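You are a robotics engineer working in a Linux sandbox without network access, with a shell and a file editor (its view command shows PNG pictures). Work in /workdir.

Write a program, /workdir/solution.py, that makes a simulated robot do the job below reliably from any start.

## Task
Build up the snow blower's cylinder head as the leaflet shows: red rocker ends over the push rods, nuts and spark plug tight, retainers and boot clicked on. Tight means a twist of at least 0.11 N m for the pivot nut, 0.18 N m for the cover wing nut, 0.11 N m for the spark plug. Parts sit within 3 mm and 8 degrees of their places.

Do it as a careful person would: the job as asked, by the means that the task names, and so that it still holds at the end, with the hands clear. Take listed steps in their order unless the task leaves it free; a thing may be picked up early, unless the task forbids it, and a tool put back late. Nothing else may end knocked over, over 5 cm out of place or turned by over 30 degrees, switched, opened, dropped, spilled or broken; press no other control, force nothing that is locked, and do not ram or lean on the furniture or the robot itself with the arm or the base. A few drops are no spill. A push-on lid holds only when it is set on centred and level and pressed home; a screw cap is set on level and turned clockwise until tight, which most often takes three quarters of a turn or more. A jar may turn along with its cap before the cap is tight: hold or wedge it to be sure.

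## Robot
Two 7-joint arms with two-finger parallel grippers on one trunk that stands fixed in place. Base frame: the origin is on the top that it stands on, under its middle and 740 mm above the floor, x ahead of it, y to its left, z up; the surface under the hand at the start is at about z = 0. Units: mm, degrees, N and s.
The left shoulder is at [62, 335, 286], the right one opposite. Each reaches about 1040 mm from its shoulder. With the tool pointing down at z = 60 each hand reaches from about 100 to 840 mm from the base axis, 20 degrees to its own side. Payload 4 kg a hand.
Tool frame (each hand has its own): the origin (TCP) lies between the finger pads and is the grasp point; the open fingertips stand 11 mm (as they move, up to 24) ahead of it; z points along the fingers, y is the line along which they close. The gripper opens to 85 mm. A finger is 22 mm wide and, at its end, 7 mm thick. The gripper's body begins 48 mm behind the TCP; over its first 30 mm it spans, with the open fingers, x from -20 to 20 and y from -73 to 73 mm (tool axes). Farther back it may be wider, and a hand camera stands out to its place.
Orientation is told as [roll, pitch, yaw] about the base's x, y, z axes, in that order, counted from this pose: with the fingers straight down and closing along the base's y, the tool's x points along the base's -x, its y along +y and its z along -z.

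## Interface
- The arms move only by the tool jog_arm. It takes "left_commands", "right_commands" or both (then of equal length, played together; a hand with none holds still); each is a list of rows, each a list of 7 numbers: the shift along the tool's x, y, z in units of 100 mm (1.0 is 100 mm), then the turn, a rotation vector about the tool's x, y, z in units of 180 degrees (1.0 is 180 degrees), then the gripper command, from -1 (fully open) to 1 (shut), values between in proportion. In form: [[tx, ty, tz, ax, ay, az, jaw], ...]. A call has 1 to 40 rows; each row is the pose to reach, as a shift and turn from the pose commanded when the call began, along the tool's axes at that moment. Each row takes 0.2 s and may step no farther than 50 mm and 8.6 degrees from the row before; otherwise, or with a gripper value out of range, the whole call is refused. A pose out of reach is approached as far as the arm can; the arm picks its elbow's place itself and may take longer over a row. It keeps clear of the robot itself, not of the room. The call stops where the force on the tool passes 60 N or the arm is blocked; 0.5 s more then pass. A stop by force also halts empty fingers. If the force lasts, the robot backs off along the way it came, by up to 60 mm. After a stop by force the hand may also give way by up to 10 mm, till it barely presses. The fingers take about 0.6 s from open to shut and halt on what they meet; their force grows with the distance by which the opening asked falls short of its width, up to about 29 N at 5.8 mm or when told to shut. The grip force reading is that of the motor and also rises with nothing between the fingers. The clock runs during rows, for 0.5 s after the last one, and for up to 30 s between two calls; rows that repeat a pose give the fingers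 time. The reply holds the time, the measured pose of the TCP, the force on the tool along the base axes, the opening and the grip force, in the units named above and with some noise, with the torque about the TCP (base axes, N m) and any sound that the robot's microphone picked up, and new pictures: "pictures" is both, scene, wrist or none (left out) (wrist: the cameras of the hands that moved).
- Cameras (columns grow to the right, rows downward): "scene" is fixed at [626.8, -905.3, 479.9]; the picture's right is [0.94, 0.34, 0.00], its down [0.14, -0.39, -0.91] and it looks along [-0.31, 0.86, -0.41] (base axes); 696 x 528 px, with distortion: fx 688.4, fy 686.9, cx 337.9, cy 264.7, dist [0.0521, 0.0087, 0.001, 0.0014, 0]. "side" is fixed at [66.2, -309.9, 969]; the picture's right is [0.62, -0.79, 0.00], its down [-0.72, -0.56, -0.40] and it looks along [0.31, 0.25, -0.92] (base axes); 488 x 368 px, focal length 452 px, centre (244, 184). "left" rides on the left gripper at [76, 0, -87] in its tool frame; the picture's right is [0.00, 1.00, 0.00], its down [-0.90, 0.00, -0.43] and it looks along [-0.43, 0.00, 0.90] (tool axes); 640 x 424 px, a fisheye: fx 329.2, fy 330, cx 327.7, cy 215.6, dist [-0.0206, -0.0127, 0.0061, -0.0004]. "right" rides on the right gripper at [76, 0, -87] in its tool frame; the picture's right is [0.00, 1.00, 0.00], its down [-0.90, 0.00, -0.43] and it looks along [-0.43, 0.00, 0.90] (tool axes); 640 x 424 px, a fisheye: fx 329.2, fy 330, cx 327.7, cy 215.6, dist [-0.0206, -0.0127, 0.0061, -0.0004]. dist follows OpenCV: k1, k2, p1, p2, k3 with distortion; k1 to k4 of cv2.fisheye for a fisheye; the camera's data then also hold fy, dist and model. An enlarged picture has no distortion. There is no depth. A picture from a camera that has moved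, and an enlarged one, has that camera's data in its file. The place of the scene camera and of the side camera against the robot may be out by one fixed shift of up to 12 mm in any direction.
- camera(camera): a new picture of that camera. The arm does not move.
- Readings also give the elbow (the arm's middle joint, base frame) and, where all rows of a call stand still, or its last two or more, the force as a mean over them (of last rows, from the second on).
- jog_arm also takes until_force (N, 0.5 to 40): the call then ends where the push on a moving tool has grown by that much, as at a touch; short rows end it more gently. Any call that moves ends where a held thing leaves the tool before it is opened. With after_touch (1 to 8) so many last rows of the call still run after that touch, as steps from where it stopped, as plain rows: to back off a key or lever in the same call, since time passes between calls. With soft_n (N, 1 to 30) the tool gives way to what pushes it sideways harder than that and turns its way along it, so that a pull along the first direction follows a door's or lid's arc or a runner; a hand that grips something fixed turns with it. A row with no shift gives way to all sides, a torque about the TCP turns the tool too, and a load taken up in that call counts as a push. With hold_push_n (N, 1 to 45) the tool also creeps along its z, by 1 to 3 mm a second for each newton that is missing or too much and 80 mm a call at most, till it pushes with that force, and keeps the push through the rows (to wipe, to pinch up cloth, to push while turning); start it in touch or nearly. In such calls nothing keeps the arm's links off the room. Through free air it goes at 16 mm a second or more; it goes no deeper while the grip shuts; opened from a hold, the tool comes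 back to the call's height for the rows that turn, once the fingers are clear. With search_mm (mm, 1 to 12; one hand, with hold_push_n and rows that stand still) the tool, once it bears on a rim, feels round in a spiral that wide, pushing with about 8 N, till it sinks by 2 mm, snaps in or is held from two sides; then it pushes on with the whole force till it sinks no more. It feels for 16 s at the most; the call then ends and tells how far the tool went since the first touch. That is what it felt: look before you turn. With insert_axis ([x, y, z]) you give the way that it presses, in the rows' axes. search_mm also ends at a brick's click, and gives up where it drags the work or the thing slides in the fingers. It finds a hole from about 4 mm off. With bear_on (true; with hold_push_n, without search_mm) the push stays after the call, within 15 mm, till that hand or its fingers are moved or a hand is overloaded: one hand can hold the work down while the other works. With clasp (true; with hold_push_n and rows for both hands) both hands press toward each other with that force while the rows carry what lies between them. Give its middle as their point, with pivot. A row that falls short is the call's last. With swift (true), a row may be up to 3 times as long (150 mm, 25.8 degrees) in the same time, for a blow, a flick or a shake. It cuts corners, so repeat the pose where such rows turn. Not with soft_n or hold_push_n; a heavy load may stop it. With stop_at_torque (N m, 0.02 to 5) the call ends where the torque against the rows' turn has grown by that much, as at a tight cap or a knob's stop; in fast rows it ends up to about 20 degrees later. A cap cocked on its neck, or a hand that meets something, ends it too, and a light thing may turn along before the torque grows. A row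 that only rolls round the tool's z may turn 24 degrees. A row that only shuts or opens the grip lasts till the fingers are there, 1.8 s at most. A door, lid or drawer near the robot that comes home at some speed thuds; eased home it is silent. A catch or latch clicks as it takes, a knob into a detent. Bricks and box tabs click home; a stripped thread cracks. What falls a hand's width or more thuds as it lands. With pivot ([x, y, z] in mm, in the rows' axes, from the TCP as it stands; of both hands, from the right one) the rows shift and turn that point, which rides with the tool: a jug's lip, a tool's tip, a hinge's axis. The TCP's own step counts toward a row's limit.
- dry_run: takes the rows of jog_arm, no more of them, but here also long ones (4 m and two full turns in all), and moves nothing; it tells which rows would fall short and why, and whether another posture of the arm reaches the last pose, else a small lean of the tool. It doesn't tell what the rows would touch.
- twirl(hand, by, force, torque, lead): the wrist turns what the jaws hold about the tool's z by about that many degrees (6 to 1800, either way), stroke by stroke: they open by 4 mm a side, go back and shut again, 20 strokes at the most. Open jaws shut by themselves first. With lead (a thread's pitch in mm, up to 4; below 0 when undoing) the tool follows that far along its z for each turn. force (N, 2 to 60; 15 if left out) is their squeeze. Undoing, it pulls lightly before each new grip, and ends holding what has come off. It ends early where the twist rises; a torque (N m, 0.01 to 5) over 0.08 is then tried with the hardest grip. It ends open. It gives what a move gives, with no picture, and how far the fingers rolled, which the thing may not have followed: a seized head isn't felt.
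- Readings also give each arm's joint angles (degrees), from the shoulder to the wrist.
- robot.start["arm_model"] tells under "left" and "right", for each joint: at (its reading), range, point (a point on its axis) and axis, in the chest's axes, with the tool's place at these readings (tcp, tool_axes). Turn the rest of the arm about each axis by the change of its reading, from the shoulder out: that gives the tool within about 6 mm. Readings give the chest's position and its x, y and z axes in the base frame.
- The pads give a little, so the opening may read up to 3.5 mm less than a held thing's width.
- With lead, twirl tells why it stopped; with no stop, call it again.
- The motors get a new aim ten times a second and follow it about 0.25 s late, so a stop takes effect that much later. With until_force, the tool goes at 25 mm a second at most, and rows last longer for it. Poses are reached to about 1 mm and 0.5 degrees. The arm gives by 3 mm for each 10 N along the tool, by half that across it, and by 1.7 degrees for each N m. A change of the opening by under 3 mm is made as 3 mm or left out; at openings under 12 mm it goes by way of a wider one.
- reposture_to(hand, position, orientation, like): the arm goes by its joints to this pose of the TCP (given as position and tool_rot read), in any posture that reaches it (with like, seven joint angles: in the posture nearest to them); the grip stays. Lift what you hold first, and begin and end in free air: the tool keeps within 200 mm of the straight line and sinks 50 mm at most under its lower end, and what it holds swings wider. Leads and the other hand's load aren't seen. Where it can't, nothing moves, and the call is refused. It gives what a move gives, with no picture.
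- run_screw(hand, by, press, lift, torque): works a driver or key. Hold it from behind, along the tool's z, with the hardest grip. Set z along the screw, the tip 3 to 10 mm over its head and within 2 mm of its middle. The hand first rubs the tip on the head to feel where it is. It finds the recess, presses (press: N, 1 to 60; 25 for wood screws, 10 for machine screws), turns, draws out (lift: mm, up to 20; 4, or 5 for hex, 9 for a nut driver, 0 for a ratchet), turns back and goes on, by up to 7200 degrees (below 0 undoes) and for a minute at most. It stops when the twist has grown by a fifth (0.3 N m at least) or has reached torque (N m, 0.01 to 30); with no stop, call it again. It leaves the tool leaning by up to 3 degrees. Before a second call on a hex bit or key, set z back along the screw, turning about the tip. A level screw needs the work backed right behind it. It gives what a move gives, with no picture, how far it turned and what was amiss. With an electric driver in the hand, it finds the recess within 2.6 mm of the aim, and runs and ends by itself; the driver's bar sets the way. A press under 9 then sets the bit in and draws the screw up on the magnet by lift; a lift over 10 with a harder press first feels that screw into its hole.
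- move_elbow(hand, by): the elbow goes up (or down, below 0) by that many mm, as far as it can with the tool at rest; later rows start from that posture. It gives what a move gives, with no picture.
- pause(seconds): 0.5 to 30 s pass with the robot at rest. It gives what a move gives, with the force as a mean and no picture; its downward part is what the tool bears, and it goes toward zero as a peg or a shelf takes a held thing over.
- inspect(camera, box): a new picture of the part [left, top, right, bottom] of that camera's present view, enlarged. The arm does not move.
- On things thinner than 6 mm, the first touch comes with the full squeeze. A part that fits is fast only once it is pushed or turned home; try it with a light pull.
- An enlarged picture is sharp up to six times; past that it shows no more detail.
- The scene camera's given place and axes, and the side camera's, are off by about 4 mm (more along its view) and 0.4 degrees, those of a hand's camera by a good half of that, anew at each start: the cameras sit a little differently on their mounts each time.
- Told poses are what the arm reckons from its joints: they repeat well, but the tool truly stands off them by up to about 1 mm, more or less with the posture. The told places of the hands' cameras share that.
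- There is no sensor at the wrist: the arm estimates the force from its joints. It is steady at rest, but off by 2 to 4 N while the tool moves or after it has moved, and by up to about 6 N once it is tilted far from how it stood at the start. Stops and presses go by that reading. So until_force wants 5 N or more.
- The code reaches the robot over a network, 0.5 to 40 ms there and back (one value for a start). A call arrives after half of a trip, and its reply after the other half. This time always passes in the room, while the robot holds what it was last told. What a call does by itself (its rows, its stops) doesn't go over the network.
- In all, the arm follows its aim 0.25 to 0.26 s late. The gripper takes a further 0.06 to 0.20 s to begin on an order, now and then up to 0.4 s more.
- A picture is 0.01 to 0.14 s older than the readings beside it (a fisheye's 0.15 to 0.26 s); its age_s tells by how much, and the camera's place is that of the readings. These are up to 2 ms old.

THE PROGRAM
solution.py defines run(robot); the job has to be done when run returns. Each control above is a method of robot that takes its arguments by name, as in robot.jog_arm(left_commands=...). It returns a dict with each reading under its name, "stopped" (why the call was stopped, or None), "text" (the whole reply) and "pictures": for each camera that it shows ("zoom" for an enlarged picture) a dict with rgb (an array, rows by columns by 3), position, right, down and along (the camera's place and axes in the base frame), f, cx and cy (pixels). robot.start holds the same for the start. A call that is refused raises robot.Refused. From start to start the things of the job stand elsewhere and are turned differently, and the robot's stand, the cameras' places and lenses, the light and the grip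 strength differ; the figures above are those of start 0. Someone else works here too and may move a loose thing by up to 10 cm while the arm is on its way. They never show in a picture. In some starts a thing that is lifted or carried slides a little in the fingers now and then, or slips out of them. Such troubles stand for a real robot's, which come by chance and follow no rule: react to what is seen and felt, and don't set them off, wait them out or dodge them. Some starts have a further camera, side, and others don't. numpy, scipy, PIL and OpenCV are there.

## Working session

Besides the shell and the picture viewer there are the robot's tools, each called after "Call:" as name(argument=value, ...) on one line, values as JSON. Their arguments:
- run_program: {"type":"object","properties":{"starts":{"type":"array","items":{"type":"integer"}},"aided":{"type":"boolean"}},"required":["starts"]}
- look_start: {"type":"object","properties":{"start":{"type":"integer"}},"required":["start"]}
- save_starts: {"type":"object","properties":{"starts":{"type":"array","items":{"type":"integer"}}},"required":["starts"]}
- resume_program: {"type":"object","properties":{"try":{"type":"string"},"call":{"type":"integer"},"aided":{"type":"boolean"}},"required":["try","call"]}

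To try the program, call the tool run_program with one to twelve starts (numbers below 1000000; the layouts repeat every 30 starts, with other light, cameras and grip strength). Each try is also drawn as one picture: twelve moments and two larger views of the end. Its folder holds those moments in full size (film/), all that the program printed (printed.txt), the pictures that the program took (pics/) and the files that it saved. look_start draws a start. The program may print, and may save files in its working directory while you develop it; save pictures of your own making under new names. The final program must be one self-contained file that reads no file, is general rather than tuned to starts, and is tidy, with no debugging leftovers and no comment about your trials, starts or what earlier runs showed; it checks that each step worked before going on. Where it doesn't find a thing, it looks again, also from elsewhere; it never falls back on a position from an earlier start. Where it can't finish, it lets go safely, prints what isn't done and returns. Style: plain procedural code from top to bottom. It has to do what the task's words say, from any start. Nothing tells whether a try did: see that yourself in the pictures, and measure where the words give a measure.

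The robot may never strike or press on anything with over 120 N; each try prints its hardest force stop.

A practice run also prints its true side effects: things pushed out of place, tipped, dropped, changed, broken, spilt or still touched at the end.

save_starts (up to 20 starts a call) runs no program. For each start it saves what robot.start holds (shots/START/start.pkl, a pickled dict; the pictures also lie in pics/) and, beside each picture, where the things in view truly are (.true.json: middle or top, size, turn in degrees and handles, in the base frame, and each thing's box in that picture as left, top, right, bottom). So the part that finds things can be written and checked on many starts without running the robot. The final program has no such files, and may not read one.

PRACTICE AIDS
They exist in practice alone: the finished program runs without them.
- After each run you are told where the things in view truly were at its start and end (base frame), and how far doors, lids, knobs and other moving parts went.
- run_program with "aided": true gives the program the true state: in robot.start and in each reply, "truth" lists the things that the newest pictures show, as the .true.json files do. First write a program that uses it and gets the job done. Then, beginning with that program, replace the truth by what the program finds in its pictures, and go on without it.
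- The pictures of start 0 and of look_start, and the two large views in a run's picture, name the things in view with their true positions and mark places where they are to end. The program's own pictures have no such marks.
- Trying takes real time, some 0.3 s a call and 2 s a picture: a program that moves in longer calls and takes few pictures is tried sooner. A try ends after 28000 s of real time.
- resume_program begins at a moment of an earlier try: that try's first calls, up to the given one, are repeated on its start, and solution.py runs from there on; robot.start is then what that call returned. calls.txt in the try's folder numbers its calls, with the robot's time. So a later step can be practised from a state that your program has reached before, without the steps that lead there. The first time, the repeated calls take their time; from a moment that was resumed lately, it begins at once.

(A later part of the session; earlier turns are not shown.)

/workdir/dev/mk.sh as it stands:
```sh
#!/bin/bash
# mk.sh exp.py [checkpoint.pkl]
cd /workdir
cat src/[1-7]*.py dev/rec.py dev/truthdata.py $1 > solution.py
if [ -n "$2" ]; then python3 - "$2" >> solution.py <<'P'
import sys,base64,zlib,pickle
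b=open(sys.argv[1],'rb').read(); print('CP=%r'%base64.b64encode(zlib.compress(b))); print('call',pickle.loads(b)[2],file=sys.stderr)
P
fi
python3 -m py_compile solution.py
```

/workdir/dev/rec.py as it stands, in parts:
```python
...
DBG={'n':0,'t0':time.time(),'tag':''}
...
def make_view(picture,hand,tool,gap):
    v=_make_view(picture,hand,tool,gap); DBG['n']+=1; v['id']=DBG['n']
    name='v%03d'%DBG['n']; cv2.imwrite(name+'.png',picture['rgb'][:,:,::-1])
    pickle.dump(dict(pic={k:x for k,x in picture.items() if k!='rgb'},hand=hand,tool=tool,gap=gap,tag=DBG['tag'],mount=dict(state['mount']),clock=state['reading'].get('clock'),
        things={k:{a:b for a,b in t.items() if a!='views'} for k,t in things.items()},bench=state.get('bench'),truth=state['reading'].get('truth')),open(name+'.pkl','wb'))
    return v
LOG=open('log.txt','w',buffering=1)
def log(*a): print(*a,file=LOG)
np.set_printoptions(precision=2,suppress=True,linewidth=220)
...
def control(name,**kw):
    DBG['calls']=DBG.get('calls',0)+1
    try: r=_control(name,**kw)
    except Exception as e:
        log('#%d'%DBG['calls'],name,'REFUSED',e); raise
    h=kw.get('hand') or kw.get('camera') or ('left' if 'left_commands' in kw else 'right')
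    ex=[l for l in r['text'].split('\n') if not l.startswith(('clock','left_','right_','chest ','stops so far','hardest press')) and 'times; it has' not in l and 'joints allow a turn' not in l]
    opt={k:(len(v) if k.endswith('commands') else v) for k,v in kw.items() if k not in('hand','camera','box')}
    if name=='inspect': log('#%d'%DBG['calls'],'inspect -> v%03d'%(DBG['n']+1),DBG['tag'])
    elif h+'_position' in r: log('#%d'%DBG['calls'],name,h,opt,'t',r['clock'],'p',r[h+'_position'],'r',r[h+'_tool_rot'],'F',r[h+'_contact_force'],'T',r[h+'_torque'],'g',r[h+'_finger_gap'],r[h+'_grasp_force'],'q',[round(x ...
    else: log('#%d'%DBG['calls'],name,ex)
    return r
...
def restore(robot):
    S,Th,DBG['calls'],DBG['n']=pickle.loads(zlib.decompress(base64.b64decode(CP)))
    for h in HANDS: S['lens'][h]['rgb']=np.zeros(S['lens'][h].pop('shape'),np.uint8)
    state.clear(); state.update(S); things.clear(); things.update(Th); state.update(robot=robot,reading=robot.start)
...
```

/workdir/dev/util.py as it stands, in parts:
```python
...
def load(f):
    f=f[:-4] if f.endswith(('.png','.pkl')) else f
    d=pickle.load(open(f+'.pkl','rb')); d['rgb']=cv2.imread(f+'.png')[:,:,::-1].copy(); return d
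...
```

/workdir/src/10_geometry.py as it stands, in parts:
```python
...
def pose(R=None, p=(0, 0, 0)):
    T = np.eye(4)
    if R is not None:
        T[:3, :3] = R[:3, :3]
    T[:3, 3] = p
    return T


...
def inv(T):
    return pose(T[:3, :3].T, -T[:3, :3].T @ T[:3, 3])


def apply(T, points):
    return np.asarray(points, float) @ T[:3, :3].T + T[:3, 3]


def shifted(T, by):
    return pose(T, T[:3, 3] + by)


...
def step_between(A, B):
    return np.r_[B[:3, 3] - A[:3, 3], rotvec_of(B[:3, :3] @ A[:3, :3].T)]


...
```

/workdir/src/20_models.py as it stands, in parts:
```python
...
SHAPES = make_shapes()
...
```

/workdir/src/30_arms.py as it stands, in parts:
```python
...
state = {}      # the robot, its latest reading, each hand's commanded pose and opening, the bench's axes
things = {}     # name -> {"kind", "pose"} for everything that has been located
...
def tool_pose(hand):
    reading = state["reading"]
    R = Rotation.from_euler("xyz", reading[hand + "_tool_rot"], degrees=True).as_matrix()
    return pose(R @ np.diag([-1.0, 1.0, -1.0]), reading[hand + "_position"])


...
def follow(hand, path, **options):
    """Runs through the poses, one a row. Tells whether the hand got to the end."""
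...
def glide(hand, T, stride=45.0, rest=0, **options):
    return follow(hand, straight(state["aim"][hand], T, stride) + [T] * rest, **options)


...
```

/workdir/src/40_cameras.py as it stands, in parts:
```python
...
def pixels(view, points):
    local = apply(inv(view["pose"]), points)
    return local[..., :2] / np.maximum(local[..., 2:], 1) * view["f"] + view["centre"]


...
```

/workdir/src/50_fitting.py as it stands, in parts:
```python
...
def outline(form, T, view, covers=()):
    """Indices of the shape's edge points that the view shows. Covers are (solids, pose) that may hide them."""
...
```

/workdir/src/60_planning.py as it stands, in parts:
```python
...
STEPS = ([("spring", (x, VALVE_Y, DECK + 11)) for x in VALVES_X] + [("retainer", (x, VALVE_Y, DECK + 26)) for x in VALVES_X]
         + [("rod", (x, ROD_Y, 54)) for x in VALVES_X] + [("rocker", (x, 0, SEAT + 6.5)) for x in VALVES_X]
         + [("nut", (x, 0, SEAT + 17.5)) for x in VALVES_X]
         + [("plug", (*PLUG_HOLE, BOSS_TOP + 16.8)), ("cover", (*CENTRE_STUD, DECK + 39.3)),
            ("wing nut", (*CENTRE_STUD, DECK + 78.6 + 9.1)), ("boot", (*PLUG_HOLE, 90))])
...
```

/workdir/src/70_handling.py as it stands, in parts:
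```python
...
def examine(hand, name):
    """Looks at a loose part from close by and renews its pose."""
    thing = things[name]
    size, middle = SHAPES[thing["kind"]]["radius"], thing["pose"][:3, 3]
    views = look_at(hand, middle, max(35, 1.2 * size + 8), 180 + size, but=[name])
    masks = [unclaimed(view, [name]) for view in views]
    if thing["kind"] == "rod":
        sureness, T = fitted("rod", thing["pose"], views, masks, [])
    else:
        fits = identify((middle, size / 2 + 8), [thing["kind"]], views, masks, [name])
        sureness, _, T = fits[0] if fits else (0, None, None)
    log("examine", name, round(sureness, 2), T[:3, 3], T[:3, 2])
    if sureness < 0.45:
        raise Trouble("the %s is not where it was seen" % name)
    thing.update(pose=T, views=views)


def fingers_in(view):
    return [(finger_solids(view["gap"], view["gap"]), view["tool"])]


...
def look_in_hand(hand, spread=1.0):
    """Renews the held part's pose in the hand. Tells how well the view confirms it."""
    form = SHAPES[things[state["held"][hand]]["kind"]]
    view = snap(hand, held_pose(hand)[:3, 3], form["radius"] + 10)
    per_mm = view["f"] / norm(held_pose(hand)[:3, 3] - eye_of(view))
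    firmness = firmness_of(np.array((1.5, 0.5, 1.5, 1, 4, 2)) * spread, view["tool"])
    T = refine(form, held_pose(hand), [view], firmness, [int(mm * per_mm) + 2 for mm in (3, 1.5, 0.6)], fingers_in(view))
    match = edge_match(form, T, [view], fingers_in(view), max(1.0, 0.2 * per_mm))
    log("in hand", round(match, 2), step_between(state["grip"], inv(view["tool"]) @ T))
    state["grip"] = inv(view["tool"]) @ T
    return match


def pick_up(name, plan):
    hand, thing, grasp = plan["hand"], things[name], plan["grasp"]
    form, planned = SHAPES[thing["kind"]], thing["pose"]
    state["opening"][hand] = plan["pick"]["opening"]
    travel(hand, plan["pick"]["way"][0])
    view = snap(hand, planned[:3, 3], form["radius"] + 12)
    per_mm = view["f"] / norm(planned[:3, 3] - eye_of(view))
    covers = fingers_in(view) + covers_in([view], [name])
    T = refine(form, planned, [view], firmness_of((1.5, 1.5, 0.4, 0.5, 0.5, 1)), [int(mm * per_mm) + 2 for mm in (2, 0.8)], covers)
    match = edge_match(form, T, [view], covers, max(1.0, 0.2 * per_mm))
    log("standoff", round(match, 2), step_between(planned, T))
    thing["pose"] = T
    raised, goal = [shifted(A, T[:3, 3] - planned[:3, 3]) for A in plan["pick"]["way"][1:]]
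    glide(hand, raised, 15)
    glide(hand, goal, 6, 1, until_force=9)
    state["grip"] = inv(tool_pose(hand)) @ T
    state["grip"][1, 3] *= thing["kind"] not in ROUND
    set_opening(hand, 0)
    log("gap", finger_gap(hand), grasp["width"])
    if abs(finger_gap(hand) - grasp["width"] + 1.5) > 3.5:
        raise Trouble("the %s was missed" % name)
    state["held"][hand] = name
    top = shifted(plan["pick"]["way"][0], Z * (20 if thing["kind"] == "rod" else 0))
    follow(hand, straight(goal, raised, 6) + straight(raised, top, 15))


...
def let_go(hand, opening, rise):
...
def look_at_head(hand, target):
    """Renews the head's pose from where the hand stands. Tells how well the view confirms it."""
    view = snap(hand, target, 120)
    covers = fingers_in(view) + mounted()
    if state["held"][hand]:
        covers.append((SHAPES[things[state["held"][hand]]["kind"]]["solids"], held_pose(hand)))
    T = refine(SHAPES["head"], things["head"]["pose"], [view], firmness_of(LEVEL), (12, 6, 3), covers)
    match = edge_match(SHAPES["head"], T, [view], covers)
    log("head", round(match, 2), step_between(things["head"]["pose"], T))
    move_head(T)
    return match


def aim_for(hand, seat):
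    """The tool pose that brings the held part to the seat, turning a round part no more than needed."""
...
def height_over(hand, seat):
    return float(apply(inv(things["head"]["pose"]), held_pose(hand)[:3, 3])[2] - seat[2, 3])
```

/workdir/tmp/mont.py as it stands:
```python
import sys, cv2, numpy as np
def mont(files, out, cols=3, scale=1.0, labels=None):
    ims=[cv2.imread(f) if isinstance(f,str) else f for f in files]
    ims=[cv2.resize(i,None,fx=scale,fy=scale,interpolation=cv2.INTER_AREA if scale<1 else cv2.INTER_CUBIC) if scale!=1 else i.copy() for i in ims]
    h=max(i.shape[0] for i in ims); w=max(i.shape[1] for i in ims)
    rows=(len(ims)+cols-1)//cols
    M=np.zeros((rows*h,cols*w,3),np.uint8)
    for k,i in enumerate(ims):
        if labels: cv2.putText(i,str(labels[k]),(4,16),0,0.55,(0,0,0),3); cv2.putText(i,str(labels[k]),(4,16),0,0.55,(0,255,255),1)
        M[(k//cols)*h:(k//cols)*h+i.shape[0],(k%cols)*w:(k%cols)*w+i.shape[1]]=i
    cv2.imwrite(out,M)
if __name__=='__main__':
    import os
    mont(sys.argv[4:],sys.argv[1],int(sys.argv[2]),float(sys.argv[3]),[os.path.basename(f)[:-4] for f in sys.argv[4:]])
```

Call:
run_program(starts=[9,16], aided=true)

```text
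start 9: the program crashed; ended at 362 s after 231 calls; force stops 0; side effects: none; picture: runs/010_start9/film.png
truly, at the start (base frame, mm): cylinder head middle [336.0, -183.0, 72.0], turned -46.0 degrees; valve spring middle [139.0, -78.0, 11.0], turned -171.0 degrees; push rod middle [187.0, 110.0, 45.0], turned -45.0 degrees; rocker arm middle [201.0, 48.0, 19.0], turned -45.0 degrees; valve spring middle [177.0, -52.0, 23.0], turned -45.0 degrees; push rod middle [301.0, -4.0, 45.0], turned -45.0 degrees; rocker arm middle [239.0, 10.0, 19.0], turned -45.0 degrees; valve cover middle [549.0, -385.0, 52.0], turned -127.0 degrees; spring retainer middle [97.0, 6.0, 16.0], turned -51.0 degrees; pivot nut middle [136.0, 74.0, 19.0], turned -85.0 degrees; spring retainer middle [214.0, -90.0, 16.0], turned -45.0 degrees; pivot nut middle [257.0, -47.0, 19.0], turned -45.0 degrees; cover wing nut middle [450.0, -323.0, 21.0], turned -45.0 degrees; spark plug middle [467.0, -235.0, 22.0], turned -55.0 degrees; plug boot middle [432.0, -369.0, 10.0], turned -123.0 degrees; parts board middle [541.0, -329.0, 12.0], turned -45.0 degrees
truly, at the end (base frame, mm): cylinder head middle [336.0, -183.0, 72.0], turned -46.0 degrees; valve spring middle [315.0, -203.0, 63.0], turned -150.0 degrees; push rod middle [369.0, -172.0, 60.0], turned -128.0 degrees; rocker arm middle [183.0, -7.0, 19.0], turned -48.0 degrees; valve spring middle [281.0, -168.0, 63.0], turned 0.0 degrees; push rod middle [325.0, -127.0, 53.0], turned 8.0 degrees; rocker arm middle [239.0, 10.0, 19.0], turned -45.0 degrees; valve cover middle [549.0, -385.0, 52.0], turned -127.0 degrees; spring retainer middle [315.0, -203.0, 80.0], turned -4.0 degrees; pivot nut middle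 [137.0, 74.0, 19.0], turned -85.0 degrees; spring retainer middle [281.0, -169.0, 78.0], turned -78.0 degrees; pivot nut middle [257.0, -48.0, 19.0], turned -45.0 degrees; cover wing nut middle [450.0, -323.0, 21.0], turned -45.0 degrees; spark plug middle [467.0, -235.0, 22.0], turned -55.0 degrees; plug boot middle [432.0, -369.0, 10.0], turned -123.0 degrees; parts board middle [202.0, 10.0, 16.0], turned -45.0 degrees
Traceback (most recent call last):
  File "solution.py", line 1497, in run
    plan=fetch(name,place); h=plan['hand']
  File "solution.py", line 1488, in fetch
    activate(plan['hand']); pick_up(name,plan)
                            ~~~~~~~^^^^^^^^^^^
  File "solution.py", line 1334, in pick_up
    raise Trouble("the %s was missed" % name)
<run_path>.Trouble: the rocker 1 was missed

start 16: the program ran to its end; ended at 421 s after 265 calls; force stops 0; side effects: none; picture: runs/010_start16/film.png
truly, at the start (base frame, mm): cylinder head middle [284.0, -211.0, 72.0], turned -137.0 degrees; valve spring middle [135.0, -70.0, 11.0], turned -115.0 degrees; push rod middle [187.0, 110.0, 45.0], turned -45.0 degrees; rocker arm middle [244.0, 85.0, 19.0], turned 46.0 degrees; valve spring middle [177.0, -52.0, 23.0], turned -45.0 degrees; push rod middle [301.0, -4.0, 45.0], turned -45.0 degrees; rocker arm middle [239.0, 10.0, 19.0], turned -45.0 degrees; valve cover middle [559.0, -342.0, 52.0], turned 138.0 degrees; spring retainer middle [101.0, 23.0, 16.0], turned -45.0 degrees; pivot nut middle [181.0, 146.0, 7.0], turned 36.0 degrees; spring retainer middle [233.0, -89.0, 16.0], turned -177.0 degrees; pivot nut middle [328.0, -17.0, 7.0], turned -82.0 degrees; cover wing nut middle [480.0, -303.0, 21.0], turned -151.0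 degrees; spark plug middle [503.0, -258.0, 22.0], turned -90.0 degrees; plug boot middle [477.0, -420.0, 10.0], turned 179.0 degrees; parts board middle [541.0, -329.0, 12.0], turned -45.0 degrees
truly, at the end (base frame, mm): cylinder head middle [284.0, -211.0, 72.0], turned -137.0 degrees; valve spring middle [264.0, -189.0, 63.0], turned -171.0 degrees; push rod middle [415.0, -361.0, 3.0], turned 56.0 degrees; rocker arm middle [284.0, -211.0, 93.0], turned -138.0 degrees; valve spring middle [299.0, -156.0, 63.0], turned 17.0 degrees; push rod middle [341.0, -201.0, 53.0], turned -82.0 degrees; rocker arm middle [344.0, -73.0, 7.0], turned 48.0 degrees; valve cover middle [559.0, -342.0, 52.0], turned 138.0 degrees; spring retainer middle [264.0, -189.0, 78.0], turned -77.0 degrees; pivot nut middle [181.0, 146.0, 7.0], turned 36.0 degrees; spring retainer middle [299.0, -157.0, 78.0], turned -121.0 degrees; pivot nut middle [328.0, -17.0, 7.0], turned -82.0 degrees; cover wing nut middle [480.0, -303.0, 21.0], turned -151.0 degrees; spark plug middle [503.0, -258.0, 22.0], turned -90.0 degrees; plug boot middle [477.0, -420.0, 10.0], turned 179.0 degrees; parts board middle [541.0, -329.0, 12.0], turned -45.0 degrees
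real 636 cpu 36
```

```bash
cd /workdir && cat > tmp/lg.sh <<'E'
#!/bin/bash
# compact log: only notes and calls with remarks
grep -v "inspect -> " $1/log.txt | awk '!/^#/ || /\[\x27/' | sed -E "s/ q \[[^]]*\]//; s/ T \[[^]]*\]//; s/ r \[[^]]*\]//" | cut -c1-${2:-230}
E
chmod +x tmp/lg.sh; tmp/lg.sh runs/010_start16
```

```text
left [-2.11  1.78 -2.    0.5  -0.25  0.06] [ 285.43 -210.57   -0.02]
right [ 0.45 -0.67  0.55  0.14  0.03  0.01] [ 284.44 -211.15   -0.01]
CHECKPOINT cal 23
examine spring 1 0.74 [135.13 -69.97  10.5 ] [-0. -0.  1.]
PLAN spring 1 right 2 [ 0.5   0.87 -0.07  1.26  0.86 -0.5  -0.11  2.19 -0.13  0.   -0.99 19.17] 4.0 4.0 2.9
standoff 0.72 [-0.27 -0.25  0.24 -0.11  0.35  0.02]
gap 20.1 20
in hand 0.7 [-0.85 -0.    0.72 -0.45 -1.89  0.57]
examine spring 1 0.87 [ 386.2  -442.53   10.83] [ 0. -0.  1.]
PLAN spring 1 right 1 [ 0.87 -0.5   0.    0.   -0.5  -0.87  0.    0.    0.    0.   -1.   19.34] 4.0 1.604879379272461 2.2
standoff 0.72 [-0.06  0.28  0.08  0.17  0.38  0.04]
gap 20.5 20
in hand 0.74 [-0.38 -0.04 -0.07  0.2  -2.15  0.02]
head 0.64 [ 0.28  0.15  0.18 -0.09 -0.09  0.09]
CHECKPOINT over_spring1 54
LANDED spring 1 0.11503325328655478
LANDED spring 1 0.11496706364869169
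CHECKPOINT done_spring1 60
examine spring 2 0.85 [176.59 -52.19  22.76] [0. 0. 1.]
PLAN spring 2 right 2 [ 0.5   0.87 -0.07  1.26  0.86 -0.5  -0.11  2.19 -0.13  0.   -0.99 19.17] 4.0 4.0 3.4
standoff 0.75 [ 0.06 -0.1   0.16 -0.12  0.14 -0.01]
gap 20.1 20
in hand 0.67 [-0.89  0.03  0.5  -0.11 -3.43  0.46]
examine spring 2 0.87 [385.58 -74.64  10.93] [0. 0. 1.]
PLAN spring 2 right 1 [ 0.97  0.26  0.    0.    0.26 -0.97  0.    0.    0.    0.   -1.   19.34] 4.0 1.604879379272461 2.4
standoff 0.77 [-0.24 -0.16 -0.23 -0.01  0.3  -0.02]
gap 20.5 20
in hand 0.72 [-0.76  0.01  0.7   0.43 -1.18  0.48]
head 0.74 [-0.2  -0.25 -0.38 -0.01  0.01 -0.12]
CHECKPOINT over_spring2 90
LANDED spring 2 -0.5392494892233302
LANDED spring 2 -0.5390780534020934
CHECKPOINT done_spring2 96
examine retainer 1 0.81 [101.29  23.28  16.46] [-0. -0.  1.]
PLAN retainer 1 right 1 [ 0.97 -0.26  0.    0.   -0.26 -0.97  0.    0.    0.    0.   -1.   22.76] 3.2615718841552734 2.861175537109375 0.8
standoff 0.74 [-0.32  0.12  0.03 -0.07  0.06  0.02]
gap 22.1 22
in hand 0.73 [-0.74 -0.07  0.79 -0.08  2.8  -0.03]
head 0.64 [ 0.23  0.36  0.3  -0.02 -0.11  0.16]
CHECKPOINT over_retainer1 111
LANDED retainer 1 1.8257800145230334
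LANDED retainer 1 1.8257800145230334
PUSH 1.6214193768940106 [-0.9 -0.3  4.6]
PUSH 0.8255719394955889 [-1.4 -1.   8.5]
#117 jog_arm right {'right_commands': 4} t 188.8 p [265.6, -189.1, 101.2] F [-2.6, -1.7, 12.4] g 22.1 32.2 ['heard: snap']
PUSH 0.12699677049157287 [-2.6 -1.7 12.4]
PUSH -0.06464911613291235 [-4.4 -1.3 17.9]
PUSH -2.174615386880575 [-2.1 -1.7 18. ]
PUSH -4.672628997062901 [-2.7 -1.  18.2]
PUSH -6.772659072805098 [-2.3 -0.3 17.8]
PUSH -8.777071393191733 [-2.6 -0.7 18. ]
CHECKPOINT done_retainer1 126
examine retainer 2 0.9 [233.36 -88.9   16.14] [0. 0. 1.]
PLAN retainer 2 right 2 [ 0.7   0.71 -0.09  2.1   0.7  -0.71 -0.09  2.1  -0.13  0.   -0.99 22.56] 1.428274154663086 1.29999646430894 8.0
standoff 0.64 [-0.09 -0.18  0.19 -0.12  0.08 -0.02]
gap 21.4 22
in hand 0.8 [-0.73 -0.05  0.22 -0.12  2.7   0.06]
examine retainer 2 0.87 [385.84 -74.61   4.06] [ 0. -0.  1.]
PLAN retainer 2 right 1 [-0.    1.    0.    0.    1.    0.    0.    0.    0.    0.   -1.   21.26] 1.064068862256395 2.001483917236328 1.3
standoff 0.63 [-0.3   0.09  0.24 -0.    0.07  0.01]
gap 21.1 22
in hand 0.76 [-0.61 -0.07  0.53 -0.11  2.69  0.02]
head 0.72 [-0.25 -0.33 -0.27  0.01  0.1  -0.22]
CHECKPOINT over_retainer2 156
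LANDED retainer 2 1.9919182401364566
LANDED retainer 2 1.9917975987499972
PUSH 1.791777832456333 [-0.6 -0.1  4. ]
PUSH 1.1913168413057775 [-1.6 -0.9  8.8]
PUSH 1.0913172883282272 [-2.2 -1.2 11.9]
#163 jog_arm right {'right_commands': 4} t 253.5 p [299.0, -155.2, 99.6] F [-2.3, -1.9, 15.0] g 21.1 33.2 ['heard: snap']
PUSH 0.29140350586185093 [-2.3 -1.9 15. ]
PUSH -0.8081950778140907 [-2.9 -1.8 18.4]
PUSH -3.7071159024738876 [-2.8 -1.  17.4]
PUSH -4.907507037281874 [-2.9 -1.2 18.8]
PUSH -7.10713683119576 [-3.1 -1.5 19.3]
CHECKPOINT done_retainer2 171
examine rod 1 0.65 [188.06 110.28  44.94] [-0. -0.  1.]
PLAN rod 1 left 1 [ 1.   -0.    0.    0.   -0.   -1.    0.    0.    0.    0.   -1.   37.94] 4.0 4.0 0.6
standoff 0.52 [-0.39 -0.55  0.09 -0.15  0.05  0.03]
gap 5.9 6
in hand 0.64 [-0.1  -0.41 -0.01 -0.38 -0.05  0.01]
head 0.57 [1.21 0.88 0.12 0.06 0.1  0.15]
CHECKPOINT over_rod1 188
LANDED rod 1 31.36190544813887
LANDED rod 1 31.36181010333884
#192 jog_arm left {'left_commands': 1} t 296.0 p [302.2, -229.8, 123.4] F [-0.7, -1.4, 0.8] g 18.2 0.1 ['heard: thud']
CHECKPOINT done_rod1 194
examine rod 2 0.8 [300.65  -3.54  45.54] [-0. -0.  1.]
PLAN rod 2 right 1 [ 0.5   0.87  0.    0.    0.87 -0.5   0.    0.    0.    0.   -1.   37.94] 4.0 3.53076171875 0.6
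standoff 0.58 [-0.18  0.24  0.04 -0.   -0.1  -0.  ]
gap 5.9 6
in hand 0.53 [-0.45  0.14  0.23  0.46 -0.12  0.02]
head 0.58 [-1.63 -0.47 -0.27 -0.04 -0.03 -0.  ]
CHECKPOINT over_rod2 212
LANDED rod 2 -0.3528180884037653
LANDED rod 2 -0.35290766587083056
CHECKPOINT done_rod2 218
examine rocker 1 0.72 [245.85  84.48  19.35] [-0.  0.  1.]
PLAN rocker 1 left 1 [  0.  -1.   0.   0.  -1.  -0.   0. -27.   0.  -0.  -1.  19.] 2.1700897216796875 2.8999996185302734 0.2
standoff 0.68 [-0.23 -0.1  -0.44 -0.15 -0.05 -0.1 ]
gap 9.9 10
in hand 0.32 [-0.17  1.17 -0.57  0.36  2.78 -1.96]
head 0.66 [ 1.67  0.07  0.69  0.11 -0.13 -0.03]
CHECKPOINT over_rocker1 235
LANDED rocker 1 1.1768256384981868
LANDED rocker 1 1.1768256384981868
CHECKPOINT done_rocker1 241
examine rocker 2 0.9 [239.13   9.18  19.21] [-0. -0.  1.]
PLAN rocker 2 right 1 [-0.   1.   0.   0.   1.   0.   0.  27.   0.   0.  -1.  20.5] 3.5243797302246094 3.869734048843384 0.2
standoff 0.69 [-0.12  0.1  -0.19  0.09 -0.08 -0.05]
gap 11.9 12
in hand 0.52 [-0.19 -1.83 -0.13 -1.08  0.35  0.99]
head 0.6 [-1.04 -0.05 -0.14  0.08  0.07 -0.04]
CHECKPOINT over_rocker2 259
LANDED rocker 2 22.555165678404833
LANDED rocker 2 22.604378301906962
CHECKPOINT done_rocker2 265
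```

```bash
cd /workdir && grep -n "inspect" runs/010_start16/log.txt | awk '{printf "%s:%s_%s%s ", $1,$4,$5,$6}' | sed -E 's/[0-9]+:#//g'; echo; sed -n '/PLAN rod 1/,/done_rod1/p' runs/010_start16/log.txt | cut -c1-250
```

```text
6:v001_calib 8:v002_calib 10:v003_calib 12:v004_calib 17:v005_calib 19:v006_calib 21:v007_calib 23:v008_calib 25:v009_spring1 27:v010_spring1 29:v011_spring1 35:v012_spring1 41:v013_spring1 43:v014_spring1 46:v015_spring1 52:v016_spring1 53:v017_spring1 57:v018_spring1 60:v019_spring1 62:v020_spring2 64:v021_spring2 66:v022_spring2 72:v023_spring2 78:v024_spring2 80:v025_spring2 82:v026_spring2 88:v027_spring2 89:v028_spring2 93:v029_spring2 96:v030_spring2 98:v031_retainer1 101:v032_retainer1 103:v033_retainer1 109:v034_retainer1 110:v035_retainer1 114:v036_retainer1 123:v037_retainer1 126:v038_retainer1 128:v039_retainer2 130:v040_retainer2 132:v041_retainer2 138:v042_retainer2 144:v043_retainer2 146:v044_retainer2 148:v045_retainer2 154:v046_retainer2 155:v047_retainer2 159:v048_retainer2 168:v049_retainer2 171:v050_retainer2 176:v051_rod1 178:v052_rod1 180:v053_rod1 186:v054_rod1 187:v055_rod1 191:v056_rod1 194:v057_rod1 199:v058_rod2 201:v059_rod2 204:v060_rod2 210:v061_rod2 211:v062_rod2 215:v063_rod2 218:v064_rod2 223:v065_rocker1 225:v066_rocker1 227:v067_rocker1 233:v068_rocker1 234:v069_rocker1 238:v070_rocker1 241:v071_rocker1 246:v072_rocker2 248:v073_rocker2 251:v074_rocker2 257:v075_rocker2 258:v076_rocker2 262:v077_rocker2 265:v078_rocker2 
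PLAN rod 1 left 1 [ 1.   -0.    0.    0.   -0.   -1.    0.    0.    0.    0.   -1.   37.94] 4.0 4.0 0.6
#179 jog_arm left {'left_commands': 10} t 281.9 p [186.0, 111.6, 127.8] r [0.1, -0.2, 134.6] F [-0.2, -1.6, -0.5] T [0.38, -0.02, 0.05] g 18.2 0.0 q [68, 11, 10, 136, -4, 34, -10] 
#180 inspect -> v053 rod 1
standoff 0.52 [-0.39 -0.55  0.09 -0.15  0.05  0.03]
#181 jog_arm left {'left_commands': 3} t 283.1 p [185.5, 111.7, 95.1] r [0.0, -0.3, 134.5] F [-0.4, -0.7, 1.6] T [0.2, -0.09, -0.07] g 18.2 0.0 q [67, 16, 8, 138, -6, 26, -8] 
#182 jog_arm left {'left_commands': 3, 'until_force': 9} t 284.3 p [185.7, 111.1, 83.1] r [0.0, -0.3, 134.5] F [-1.1, -1.9, 1.1] T [0.34, -0.01, 0.16] g 18.2 0.0 q [66, 19, 8, 139, -7, 22, -7] 
#183 jog_arm left {'left_commands': 1} t 285.4 p [185.7, 111.0, 83.1] r [0.0, -0.3, 134.5] F [-1.1, -1.9, 1.3] T [0.36, -0.04, 0.14] g 5.9 31.6 q [66, 19, 8, 139, -7, 22, -7] 
gap 5.9 6
#184 jog_arm left {'left_commands': 6} t 287.2 p [185.9, 111.9, 148.0] r [0.0, -0.3, 134.5] F [0.0, -1.5, -2.4] T [0.32, 0.1, -0.07] g 5.9 31.2 q [68, 8, 9, 134, -2, 39, -12] 
#185 jog_arm left {'left_commands': 16} t 291.0 p [302.2, -231.9, 135.0] r [-0.1, 0.2, 117.9] F [-0.5, -2.1, 0.1] T [0.41, 0.0, 0.04] g 5.9 31.4 q [70, 49, 6, 63, -5, 68, -1] 
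#186 inspect -> v054 rod 1
in hand 0.64 [-0.1  -0.41 -0.01 -0.38 -0.05  0.01]
#187 inspect -> v055 rod 1
head 0.57 [1.21 0.88 0.12 0.06 0.1  0.15]
#188 jog_arm left {'left_commands': 3} t 292.4 p [302.2, -229.6, 126.2] r [-0.5, -0.5, 117.5] F [-0.3, -2.1, 0.3] T [0.48, -0.04, 0.05] g 5.9 31.4 q [70, 50, 6, 63, -5, 68, -1] 
CHECKPOINT over_rod1 188
#189 jog_arm left {'left_commands': 19, 'until_force': 6} t 293.7 p [302.2, -229.7, 123.4] r [-0.5, -0.5, 117.5] F [-0.7, -1.3, 1.1] T [0.3, -0.01, 0.09] g 5.9 31.0 q [70, 50, 6, 63, -5, 68, -1] ["stopped in row 4 (left hand): the force on the tool c
LANDED rod 1 31.36190544813887
#190 pause right {'seconds': 0.5} t 294.8 p [415.2, -681.5, 897.1] r [151.4, 89.9, -73.5] F [1.9, 3.0, -1.0] T [0.08, -0.37, -0.48] g 34.0 0.1 q [19, -13, 38, 61, 40, 43, -22] 
LANDED rod 1 31.36181010333884
#191 inspect -> v056 rod 1
#192 jog_arm left {'left_commands': 1} t 296.0 p [302.2, -229.8, 123.4] r [-0.5, -0.5, 117.5] F [-0.7, -1.4, 0.8] T [0.3, -0.04, 0.07] g 18.2 0.1 q [70, 50, 6, 63, -5, 68, -1] ['heard: thud']
#193 jog_arm left {'left_commands': 4} t 297.3 p [302.1, -229.5, 168.0] r [-0.5, -0.5, 117.6] F [-1.3, -1.6, -0.8] T [0.24, -0.15, -0.03] g 18.2 0.1 q [69, 48, 6, 59, -4, 74, -2] 
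#194 inspect -> v057 rod 1
CHECKPOINT done_rod1 194
```

```bash
cd /workdir && tmp/lg.sh runs/010_start9 | grep -v CHECKP | sed -n '1,2p;/examine retainer 1/,$p'
```

```text
left [-2.08  1.39 -2.79  0.15  0.03  0.05] [ 336.64 -183.42   -0.08]
right [-0.68  0.08  4.12  0.16  0.08  0.08] [ 335.99 -183.     -0.06]
examine retainer 1 0.87 [96.9   6.09 16.71] [0. 0. 1.]
PLAN retainer 1 right 1 [ 0.5  -0.87  0.    0.   -0.87 -0.5   0.    0.    0.    0.   -1.   21.26] 2.009492874145508 2.185029983520508 0.4
standoff 0.69 [ 0.05  0.22  0.   -0.01  0.1   0.01]
gap 21.5 22
in hand 0.75 [-0.72 -0.14  1.11 -0.14  2.94 -0.12]
head 0.58 [ 0.35  0.35  0.23  0.06 -0.04  0.08]
LANDED retainer 1 9.580551684667853
LANDED retainer 1 9.779923596675587
PUSH 7.491724971810001 [-2.8  0.8  1. ]
PUSH 5.791668190347124 [-1.6  1.6  1.5]
PUSH 3.992190295700752 [-2.8  0.2  0.2]
PUSH 1.6928268696139384 [-1.7 -1.6 -0.7]
PUSH 1.1924712777597222 [-2.6 -1.3  5.8]
PUSH 0.8866648266405974 [-3.9  0.   9.2]
PUSH 0.5912434364858541 [-4.6 -0.2 13.7]
PUSH -0.7102361802193968 [-5.3 -1.7 16.5]
examine retainer 2 0.85 [214.32 -90.12  16.69] [-0.  0.  1.]
PLAN retainer 2 right 2 [ 0.7   0.71 -0.09 -0.84  0.7  -0.71 -0.09 -0.84 -0.13  0.   -0.99 21.6 ] 1.0891895294189453 1.29999646430894 2.1
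standoff 0.66 [-0.05  0.27 -0.04 -0.08  0.05 -0.  ]
gap 22.0 22
in hand 0.69 [-0.85 -0.14  1.07  0.08  2.53 -0.04]
examine retainer 2 0.81 [371.02 -31.37   4.25] [-0.  0.  1.]
PLAN retainer 2 right 1 [-0.26  0.97  0.    0.    0.97  0.26  0.    0.    0.    0.   -1.   22.76] 2.7481137952554704 0.8569164276123047 3.6
standoff 0.52 [-0.09 -0.18 -0.01  0.06 -0.03 -0.01]
gap 21.5 22
in hand 0.75 [-0.5  -0.13  0.57  0.09  3.06  0.16]
head 0.58 [ 0.03  0.18  0.04  0.02 -0.02 -0.05]
LANDED retainer 2 9.744052820825061
LANDED retainer 2 9.84357783798876
PUSH 7.54938965366874 [-0.7  0.5 -1.3]
PUSH 5.955174439672362 [-2.5  1.4  1.4]
PUSH 4.554841184214325 [-2.5  0.5  2.2]
PUSH 2.0493518640240183 [-1.3  0.2  1.7]
PUSH 1.649735500808191 [-2.3 -0.5  6. ]
PUSH 1.150959093709318 [-3.4 -0.7  8.8]
#171 jog_arm right {'right_commands': 4} t 271.5 p [282.7, -168.0, 100.8] F [-4.5, -0.6, 12.1] g 21.2 31.9 ['heard: snap']
PUSH -0.04435995475317611 [-4.5 -0.6 12.1]
PUSH -0.144631283183287 [-4.9 -0.9 17.4]
examine rod 1 0.63 [188.43 109.43  44.82] [-0.  0.  1.]
PLAN rod 1 left 1 [ 0.97 -0.26  0.    0.   -0.26 -0.97  0.    0.    0.    0.   -1.   37.94] 4.0 4.0 0.4
standoff 0.56 [-0.46 -0.56  0.02  0.01 -0.01  0.01]
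gap 6.0 6
in hand 0.59 [-0.37 -0.05  0.18 -0.29  0.21  0.08]
head 0.71 [ 0.68 -1.11  0.57 -0.14  0.07 -0.03]
LANDED rod 1 30.595512774673644
LANDED rod 1 30.59547125024769
examine rod 2 0.69 [300.71  -2.93  45.02] [-0.  0.  1.]
PLAN rod 2 right 1 [ 0.5   0.87 -0.07  1.07  0.86 -0.5  -0.11  1.86 -0.13  0.   -0.99 37.8 ] 4.0 3.5574111938476562 2.2
standoff 0.48 [-0.33 -0.72  0.09  0.01 -0.05  0.01]
gap 6.0 6
in hand 0.58 [-0.15  0.1   0.3   0.52 -0.25 -0.26]
head 0.58 [-1.01  0.59 -0.52  0.01  0.04 -0.03]
LANDED rod 2 30.25236301599456
LANDED rod 2 30.252387811467713
examine rocker 1 0.84 [201.09  47.46  18.85] [0. 0. 1.]
PLAN rocker 1 right 1 [ -0.   1.   0.   0.   1.   0.   0. -27.   0.   0.  -1.  19.] 1.6487674713134766 2.8999996185302734 0.6
standoff 0.0 [ 0.13  0.01 -0.01  0.    0.   -0.  ]
gap 0.0 10
```

```bash
cd /workdir && grep -h "stopped" runs/010_start16/log.txt runs/010_start9/log.txt | sed -E "s/ q \[[^]]*\]//; s/ T \[[^]]*\]//; s/ r \[[^]]*\]//" | cut -c1-420; cd runs/010_start16; python3 ../../tmp/mont.py ../../tmp/m.png 4 0.6 v016.png v034.png v037.png v038.png v054.png v055.png v056.png v068.png v070.png v075.png v076.png v077.png
```

```text
#55 jog_arm right {'right_commands': 17, 'until_force': 6} t 103.6 p [262.5, -188.2, 82.7] F [-1.6, 0.0, 0.1] g 20.5 32.9 ["stopped in row 17 (right hand): the force on the tool changed by as much as was asked; the commanded pose now lies on the row's line, as far along as the tool got"]
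#91 jog_arm right {'right_commands': 17, 'until_force': 6} t 154.1 p [299.2, -157.0, 82.2] F [0.4, 1.5, 1.8] g 20.5 32.6 ["stopped in row 17 (right hand): the force on the tool changed by as much as was asked; the commanded pose now lies on the row's line, as far along as the tool got"]
#112 jog_arm right {'right_commands': 12, 'until_force': 6} t 183.7 p [265.9, -189.1, 102.9] F [-0.3, -0.1, 0.3] g 22.1 32.7 ["stopped in row 9 (right hand): the force on the tool changed by as much as was asked; the commanded pose now lies on the row's line, as far along as the tool got"]
#157 jog_arm right {'right_commands': 11, 'until_force': 6} t 247.0 p [298.9, -155.0, 101.3] F [-0.1, 0.5, -0.3] g 21.1 33.3 ["stopped in row 7 (right hand): the force on the tool changed by as much as was asked; the commanded pose now lies on the row's line, as far along as the tool got"]
#189 jog_arm left {'left_commands': 19, 'until_force': 6} t 293.7 p [302.2, -229.7, 123.4] F [-0.7, -1.3, 1.1] g 5.9 31.0 ["stopped in row 4 (left hand): the force on the tool changed by as much as was asked; the commanded pose now lies on the row's line, as far along as the tool got"]
#213 jog_arm right {'right_commands': 20, 'until_force': 6} t 335.3 p [341.1, -199.8, 90.6] F [0.7, -0.5, -1.0] g 5.9 31.2 ["stopped in row 17 (right hand): the force on the tool changed by as much as was asked; the commanded pose now lies on the row's line, as far along as the tool got"]
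#236 jog_arm left {'left_commands': 13, 'until_force': 6} t 373.2 p [268.3, -191.3, 112.3] F [-0.4, -2.8, 3.1] g 9.9 33.0 ["stopped in row 13 (left hand): the force on the tool changed by as much as was asked; the commanded pose now lies on the row's line, as far along as the tool got"]
#260 jog_arm right {'right_commands': 13, 'until_force': 6} t 417.9 p [338.2, -197.3, 138.0] F [1.3, -0.1, 0.5] g 11.9 33.2 ["stopped in row 4 (right hand): the force on the tool changed by as much as was asked; the commanded pose now lies on the row's line, as far along as the tool got"]
#54 jog_arm right {'right_commands': 17, 'until_force': 6} t 100.0 p [313.9, -204.1, 82.5] F [0.8, 0.3, 0.0] g 19.5 32.0 ["stopped in row 17 (right hand): the force on the tool changed by as much as was asked; the commanded pose now lies on the row's line, as far along as the tool got"]
#94 jog_arm right {'right_commands': 18, 'until_force': 6} t 167.4 p [280.2, -169.5, 88.3] F [-0.2, 1.2, -2.0] g 20.0 31.8 ["stopped in row 16 (right hand): the force on the tool changed by as much as was asked; the commanded pose now lies on the row's line, as far along as the tool got"]
#116 jog_arm right {'right_commands': 12, 'until_force': 6} t 200.0 p [316.3, -201.6, 108.1] F [0.3, -0.3, 1.2] g 21.5 31.7 ["stopped in row 5 (right hand): the force on the tool changed by as much as was asked; the commanded pose now lies on the row's line, as far along as the tool got"]
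#162 jog_arm right {'right_commands': 12, 'until_force': 6} t 261.3 p [283.2, -167.4, 110.6] F [0.4, 1.8, -0.1] g 21.5 31.9 ["stopped in row 4 (right hand): the force on the tool changed by as much as was asked; the commanded pose now lies on the row's line, as far along as the tool got"]
#194 jog_arm left {'left_commands': 20, 'until_force': 6} t 304.7 p [359.0, -157.7, 124.4] F [1.8, 0.8, 4.5] g 6.0 29.8 ["stopped in row 5 (left hand): the force on the tool changed by as much as was asked; the commanded pose now lies on the row's line, as far along as the tool got"]
#217 jog_arm right {'right_commands': 20, 'until_force': 6} t 344.4 p [326.2, -123.9, 121.1] F [0.3, 1.2, 0.6] g 6.0 30.1 ["stopped in row 4 (right hand): the force on the tool changed by as much as was asked; the commanded pose now lies on the row's line, as far along as the tool got"]
```

View /workdir/tmp/m.png

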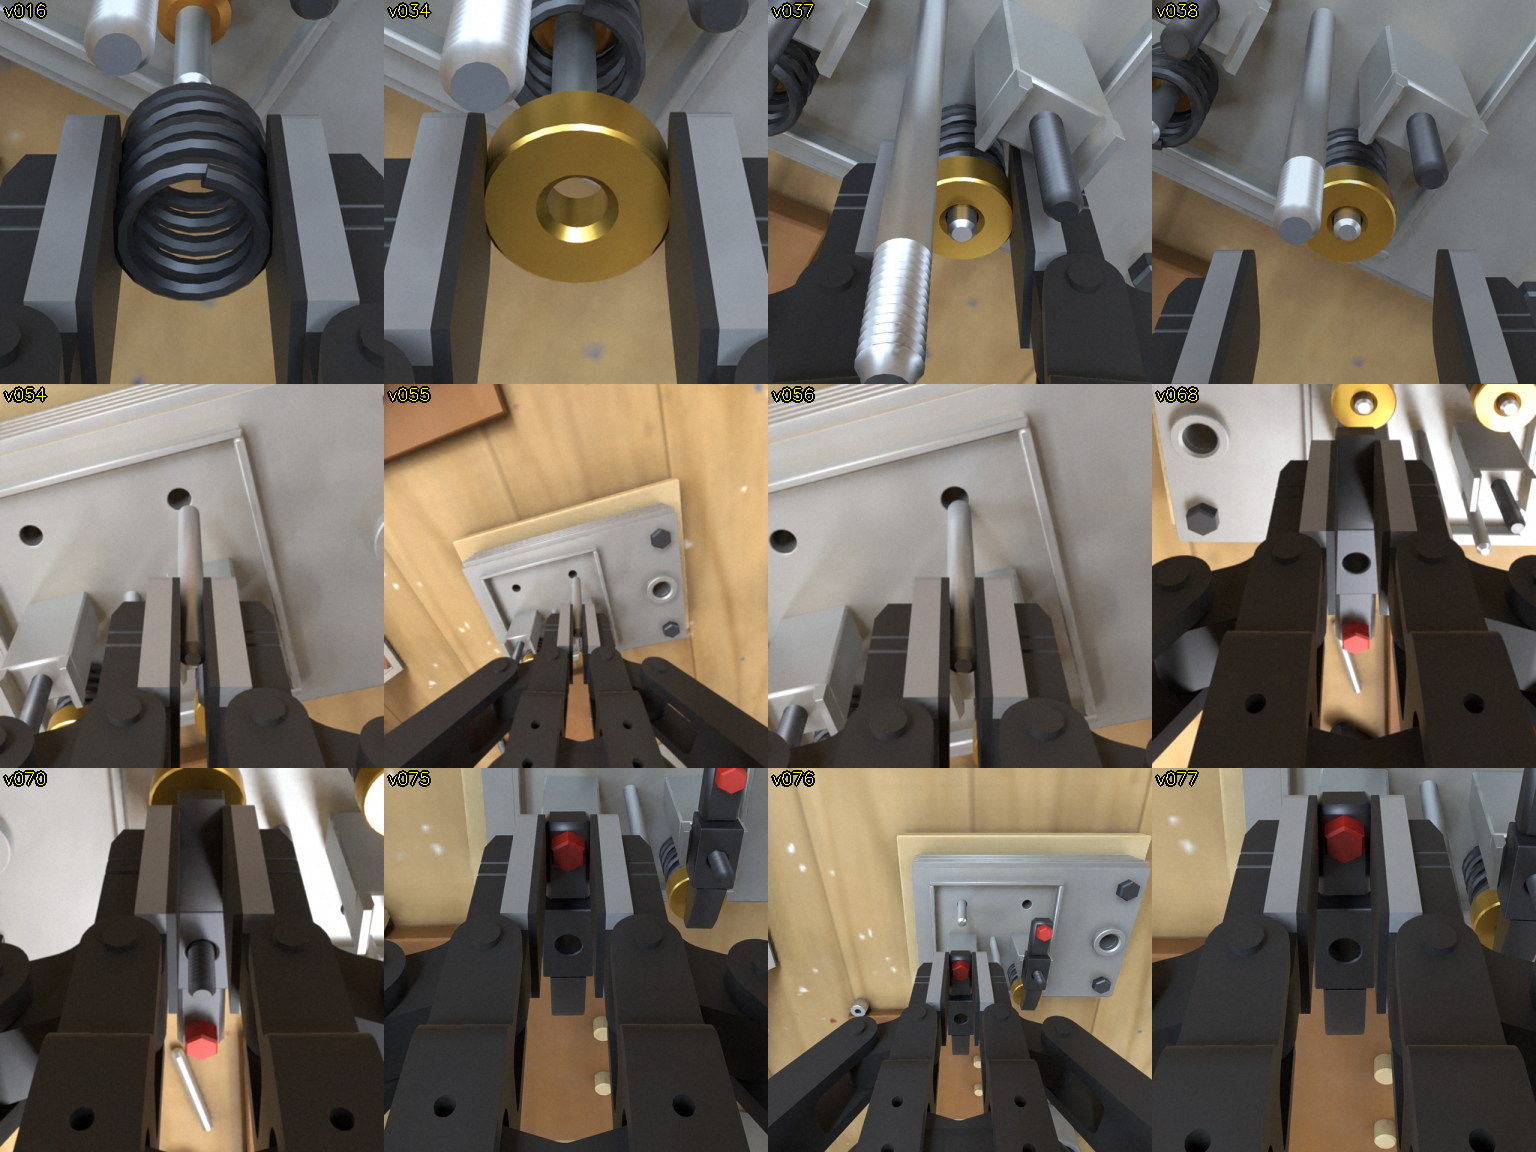

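```bash
cd /workdir && python3 - <<'E'
s=open('dev/rec.py').read()
s=s.replace("def log(*a): print(*a,file=LOG)","""def log(*a,fit=None):
    print(*a,file=LOG)
    if fit:
        kind,T,views,covers=fit
        for v in views:
            im=v['rgb'][:,:,::-1].copy(); sh=SHAPES[kind]
            for p in pixels(v,apply(T,sh['points'][outline(sh,T,v,covers)])): cv2.circle(im,tuple(np.round(p*8).astype(int).tolist()),9,(0,255,0),-1,cv2.LINE_AA,3)
            cv2.imwrite('o%03d.jpg'%v['id'],im)
            d=pickle.load(open('v%03d.pkl'%v['id'],'rb')); d['fit']=(kind,T); pickle.dump(d,open('v%03d.pkl'%v['id'],'wb'))""")
s=s.replace("tag=DBG['tag'],","tag=DBG['tag'],grip=state.get('grip'),held=dict(state['held']),gain=state.get('gain'),")
s=s.replace("h=kw.get('hand') or kw.get('camera') or ('left' if 'left_commands' in kw else 'right')","h=kw.get('hand') or kw.get('camera') or ('left' if 'left_commands' in kw else 'right' if 'right_commands' in kw else state['hand'])")
s=s.replace("log('#%d'%DBG['calls'],name,h,opt,'t'","log('#%d'%DBG['calls'],name,h,opt,'t'")
s=s.replace("""ex or '')
""","""[e.replace('the force on the tool changed by as much as was asked; the commanded pose now lies on the row\\'s line, as far along as the tool got','TOUCH') for e in ex] or '')
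""")
open('dev/rec.py','w').write(s)
s=open('src/70_handling.py').read()
s=s.replace('''log("examine", name, round(sureness, 2), T[:3, 3], T[:3, 2])''','''log("examine", name, round(sureness, 2), T is None or (T[:3, 3], T[:3, 2]), fit=T is not None and (thing["kind"], T, views, ()))''')
s=s.replace('''inv(view["tool"]) @ T))
''','''inv(view["tool"]) @ T), fit=(things[state["held"][hand]]["kind"], T, [view], fingers_in(view)))
''')
s=s.replace('''step_between(planned, T))''','''step_between(planned, T), fit=(thing["kind"], T, [view], covers))''')
s=s.replace('''step_between(things["head"]["pose"], T))''','''step_between(things["head"]["pose"], T), fit=("head", T, [view], covers))''')
open('src/70_handling.py','w').write(s)
E
cat > dev/x2.py <<'E'
def run(robot):
    restore(robot); h='left'; name='rod 1'
    log('err',step_between(state['aim'][h],tool_pose(h)))
    seat=pose(None,STEPS[4][1])
    look_in_hand(h); look_at_head(h,apply(things['head']['pose'],(0,30,62)))
    goal=shifted(aim_for(h,seat),Z*35)
    for i in range(3):
        log('err',step_between(goal,tool_pose(h)))
        state['aim'][h]=tool_pose(h); glide(h,goal,6,1)
    log('err',step_between(goal,tool_pose(h)))
    look_in_hand(h); look_at_head(h,apply(things['head']['pose'],(0,30,62)))
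    goal=shifted(aim_for(h,seat),Z*35)
    state['aim'][h]=tool_pose(h); glide(h,shifted(goal,X*2.5),6,1)
    glide(h,shifted(goal,X*2.5-Z*10),2.5,1,until_force=6); log('H',height_over(h,seat),step_between(goal,tool_pose(h)))
    follow(h,[state['aim'][h]]*3,hold_push_n=8,search_mm=4); log('H',height_over(h,seat),step_between(goal,tool_pose(h)))
    look_in_hand(h)
    state['aim'][h]=tool_pose(h); glide(h,shifted(tool_pose(h),-Z*35),2.5,1,until_force=6); log('H',height_over(h,seat),step_between(goal,tool_pose(h)))
    look_in_hand(h)
    let_go(h,18,45)
E
dev/mk.sh dev/x2.py runs/010_start16/cp_over_rod1.pkl
```

```text
call 188
```

Call:
resume_program(try="010_start16", call=188, aided=true)

```text
start 16: the program ran to its end; ended at 310 s after 15 calls; force stops 0; side effects: none; picture: runs/011_start16/film.png
truly, at the start (base frame, mm): cylinder head middle [284.0, -211.0, 72.0], turned -137.0 degrees; valve spring middle [135.0, -70.0, 11.0], turned -115.0 degrees; push rod middle [187.0, 110.0, 45.0], turned -45.0 degrees; rocker arm middle [244.0, 85.0, 19.0], turned 46.0 degrees; valve spring middle [177.0, -52.0, 23.0], turned -45.0 degrees; push rod middle [301.0, -4.0, 45.0], turned -45.0 degrees; rocker arm middle [239.0, 10.0, 19.0], turned -45.0 degrees; valve cover middle [559.0, -342.0, 52.0], turned 138.0 degrees; spring retainer middle [101.0, 23.0, 16.0], turned -45.0 degrees; pivot nut middle [181.0, 146.0, 7.0], turned 36.0 degrees; spring retainer middle [233.0, -89.0, 16.0], turned -177.0 degrees; pivot nut middle [328.0, -17.0, 7.0], turned -82.0 degrees; cover wing nut middle [480.0, -303.0, 21.0], turned -151.0 degrees; spark plug middle [503.0, -258.0, 22.0], turned -90.0 degrees; plug boot middle [477.0,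 -420.0, 10.0], turned 179.0 degrees; parts board middle [541.0, -329.0, 12.0], turned -45.0 degrees
truly, at the end (base frame, mm): cylinder head middle [284.0, -211.0, 72.0], turned -137.0 degrees; valve spring middle [264.0, -189.0, 63.0], turned -171.0 degrees; push rod middle [305.0, -233.0, 53.0], turned -60.0 degrees; rocker arm middle [244.0, 85.0, 19.0], turned 46.0 degrees; valve spring middle [299.0, -156.0, 63.0], turned 17.0 degrees; push rod middle [300.0, -3.0, 45.0], turned -45.0 degrees; rocker arm middle [239.0, 10.0, 19.0], turned -45.0 degrees; valve cover middle [559.0, -342.0, 52.0], turned 138.0 degrees; spring retainer middle [264.0, -189.0, 78.0], turned -77.0 degrees; pivot nut middle [181.0, 146.0, 7.0], turned 36.0 degrees; spring retainer middle [299.0, -157.0, 78.0], turned -121.0 degrees; pivot nut middle [328.0, -17.0, 7.0], turned -82.0 degrees; cover wing nut middle [480.0, -303.0, 21.0], turned -151.0 degrees; spark plug middle [503.0, -258.0, 22.0], turned -90.0 degrees; plug boot middle [477.0, -420.0, 10.0], turned 179.0 degrees; parts board middle [541.0, -329.0, 12.0], turned -45.0 degrees
```

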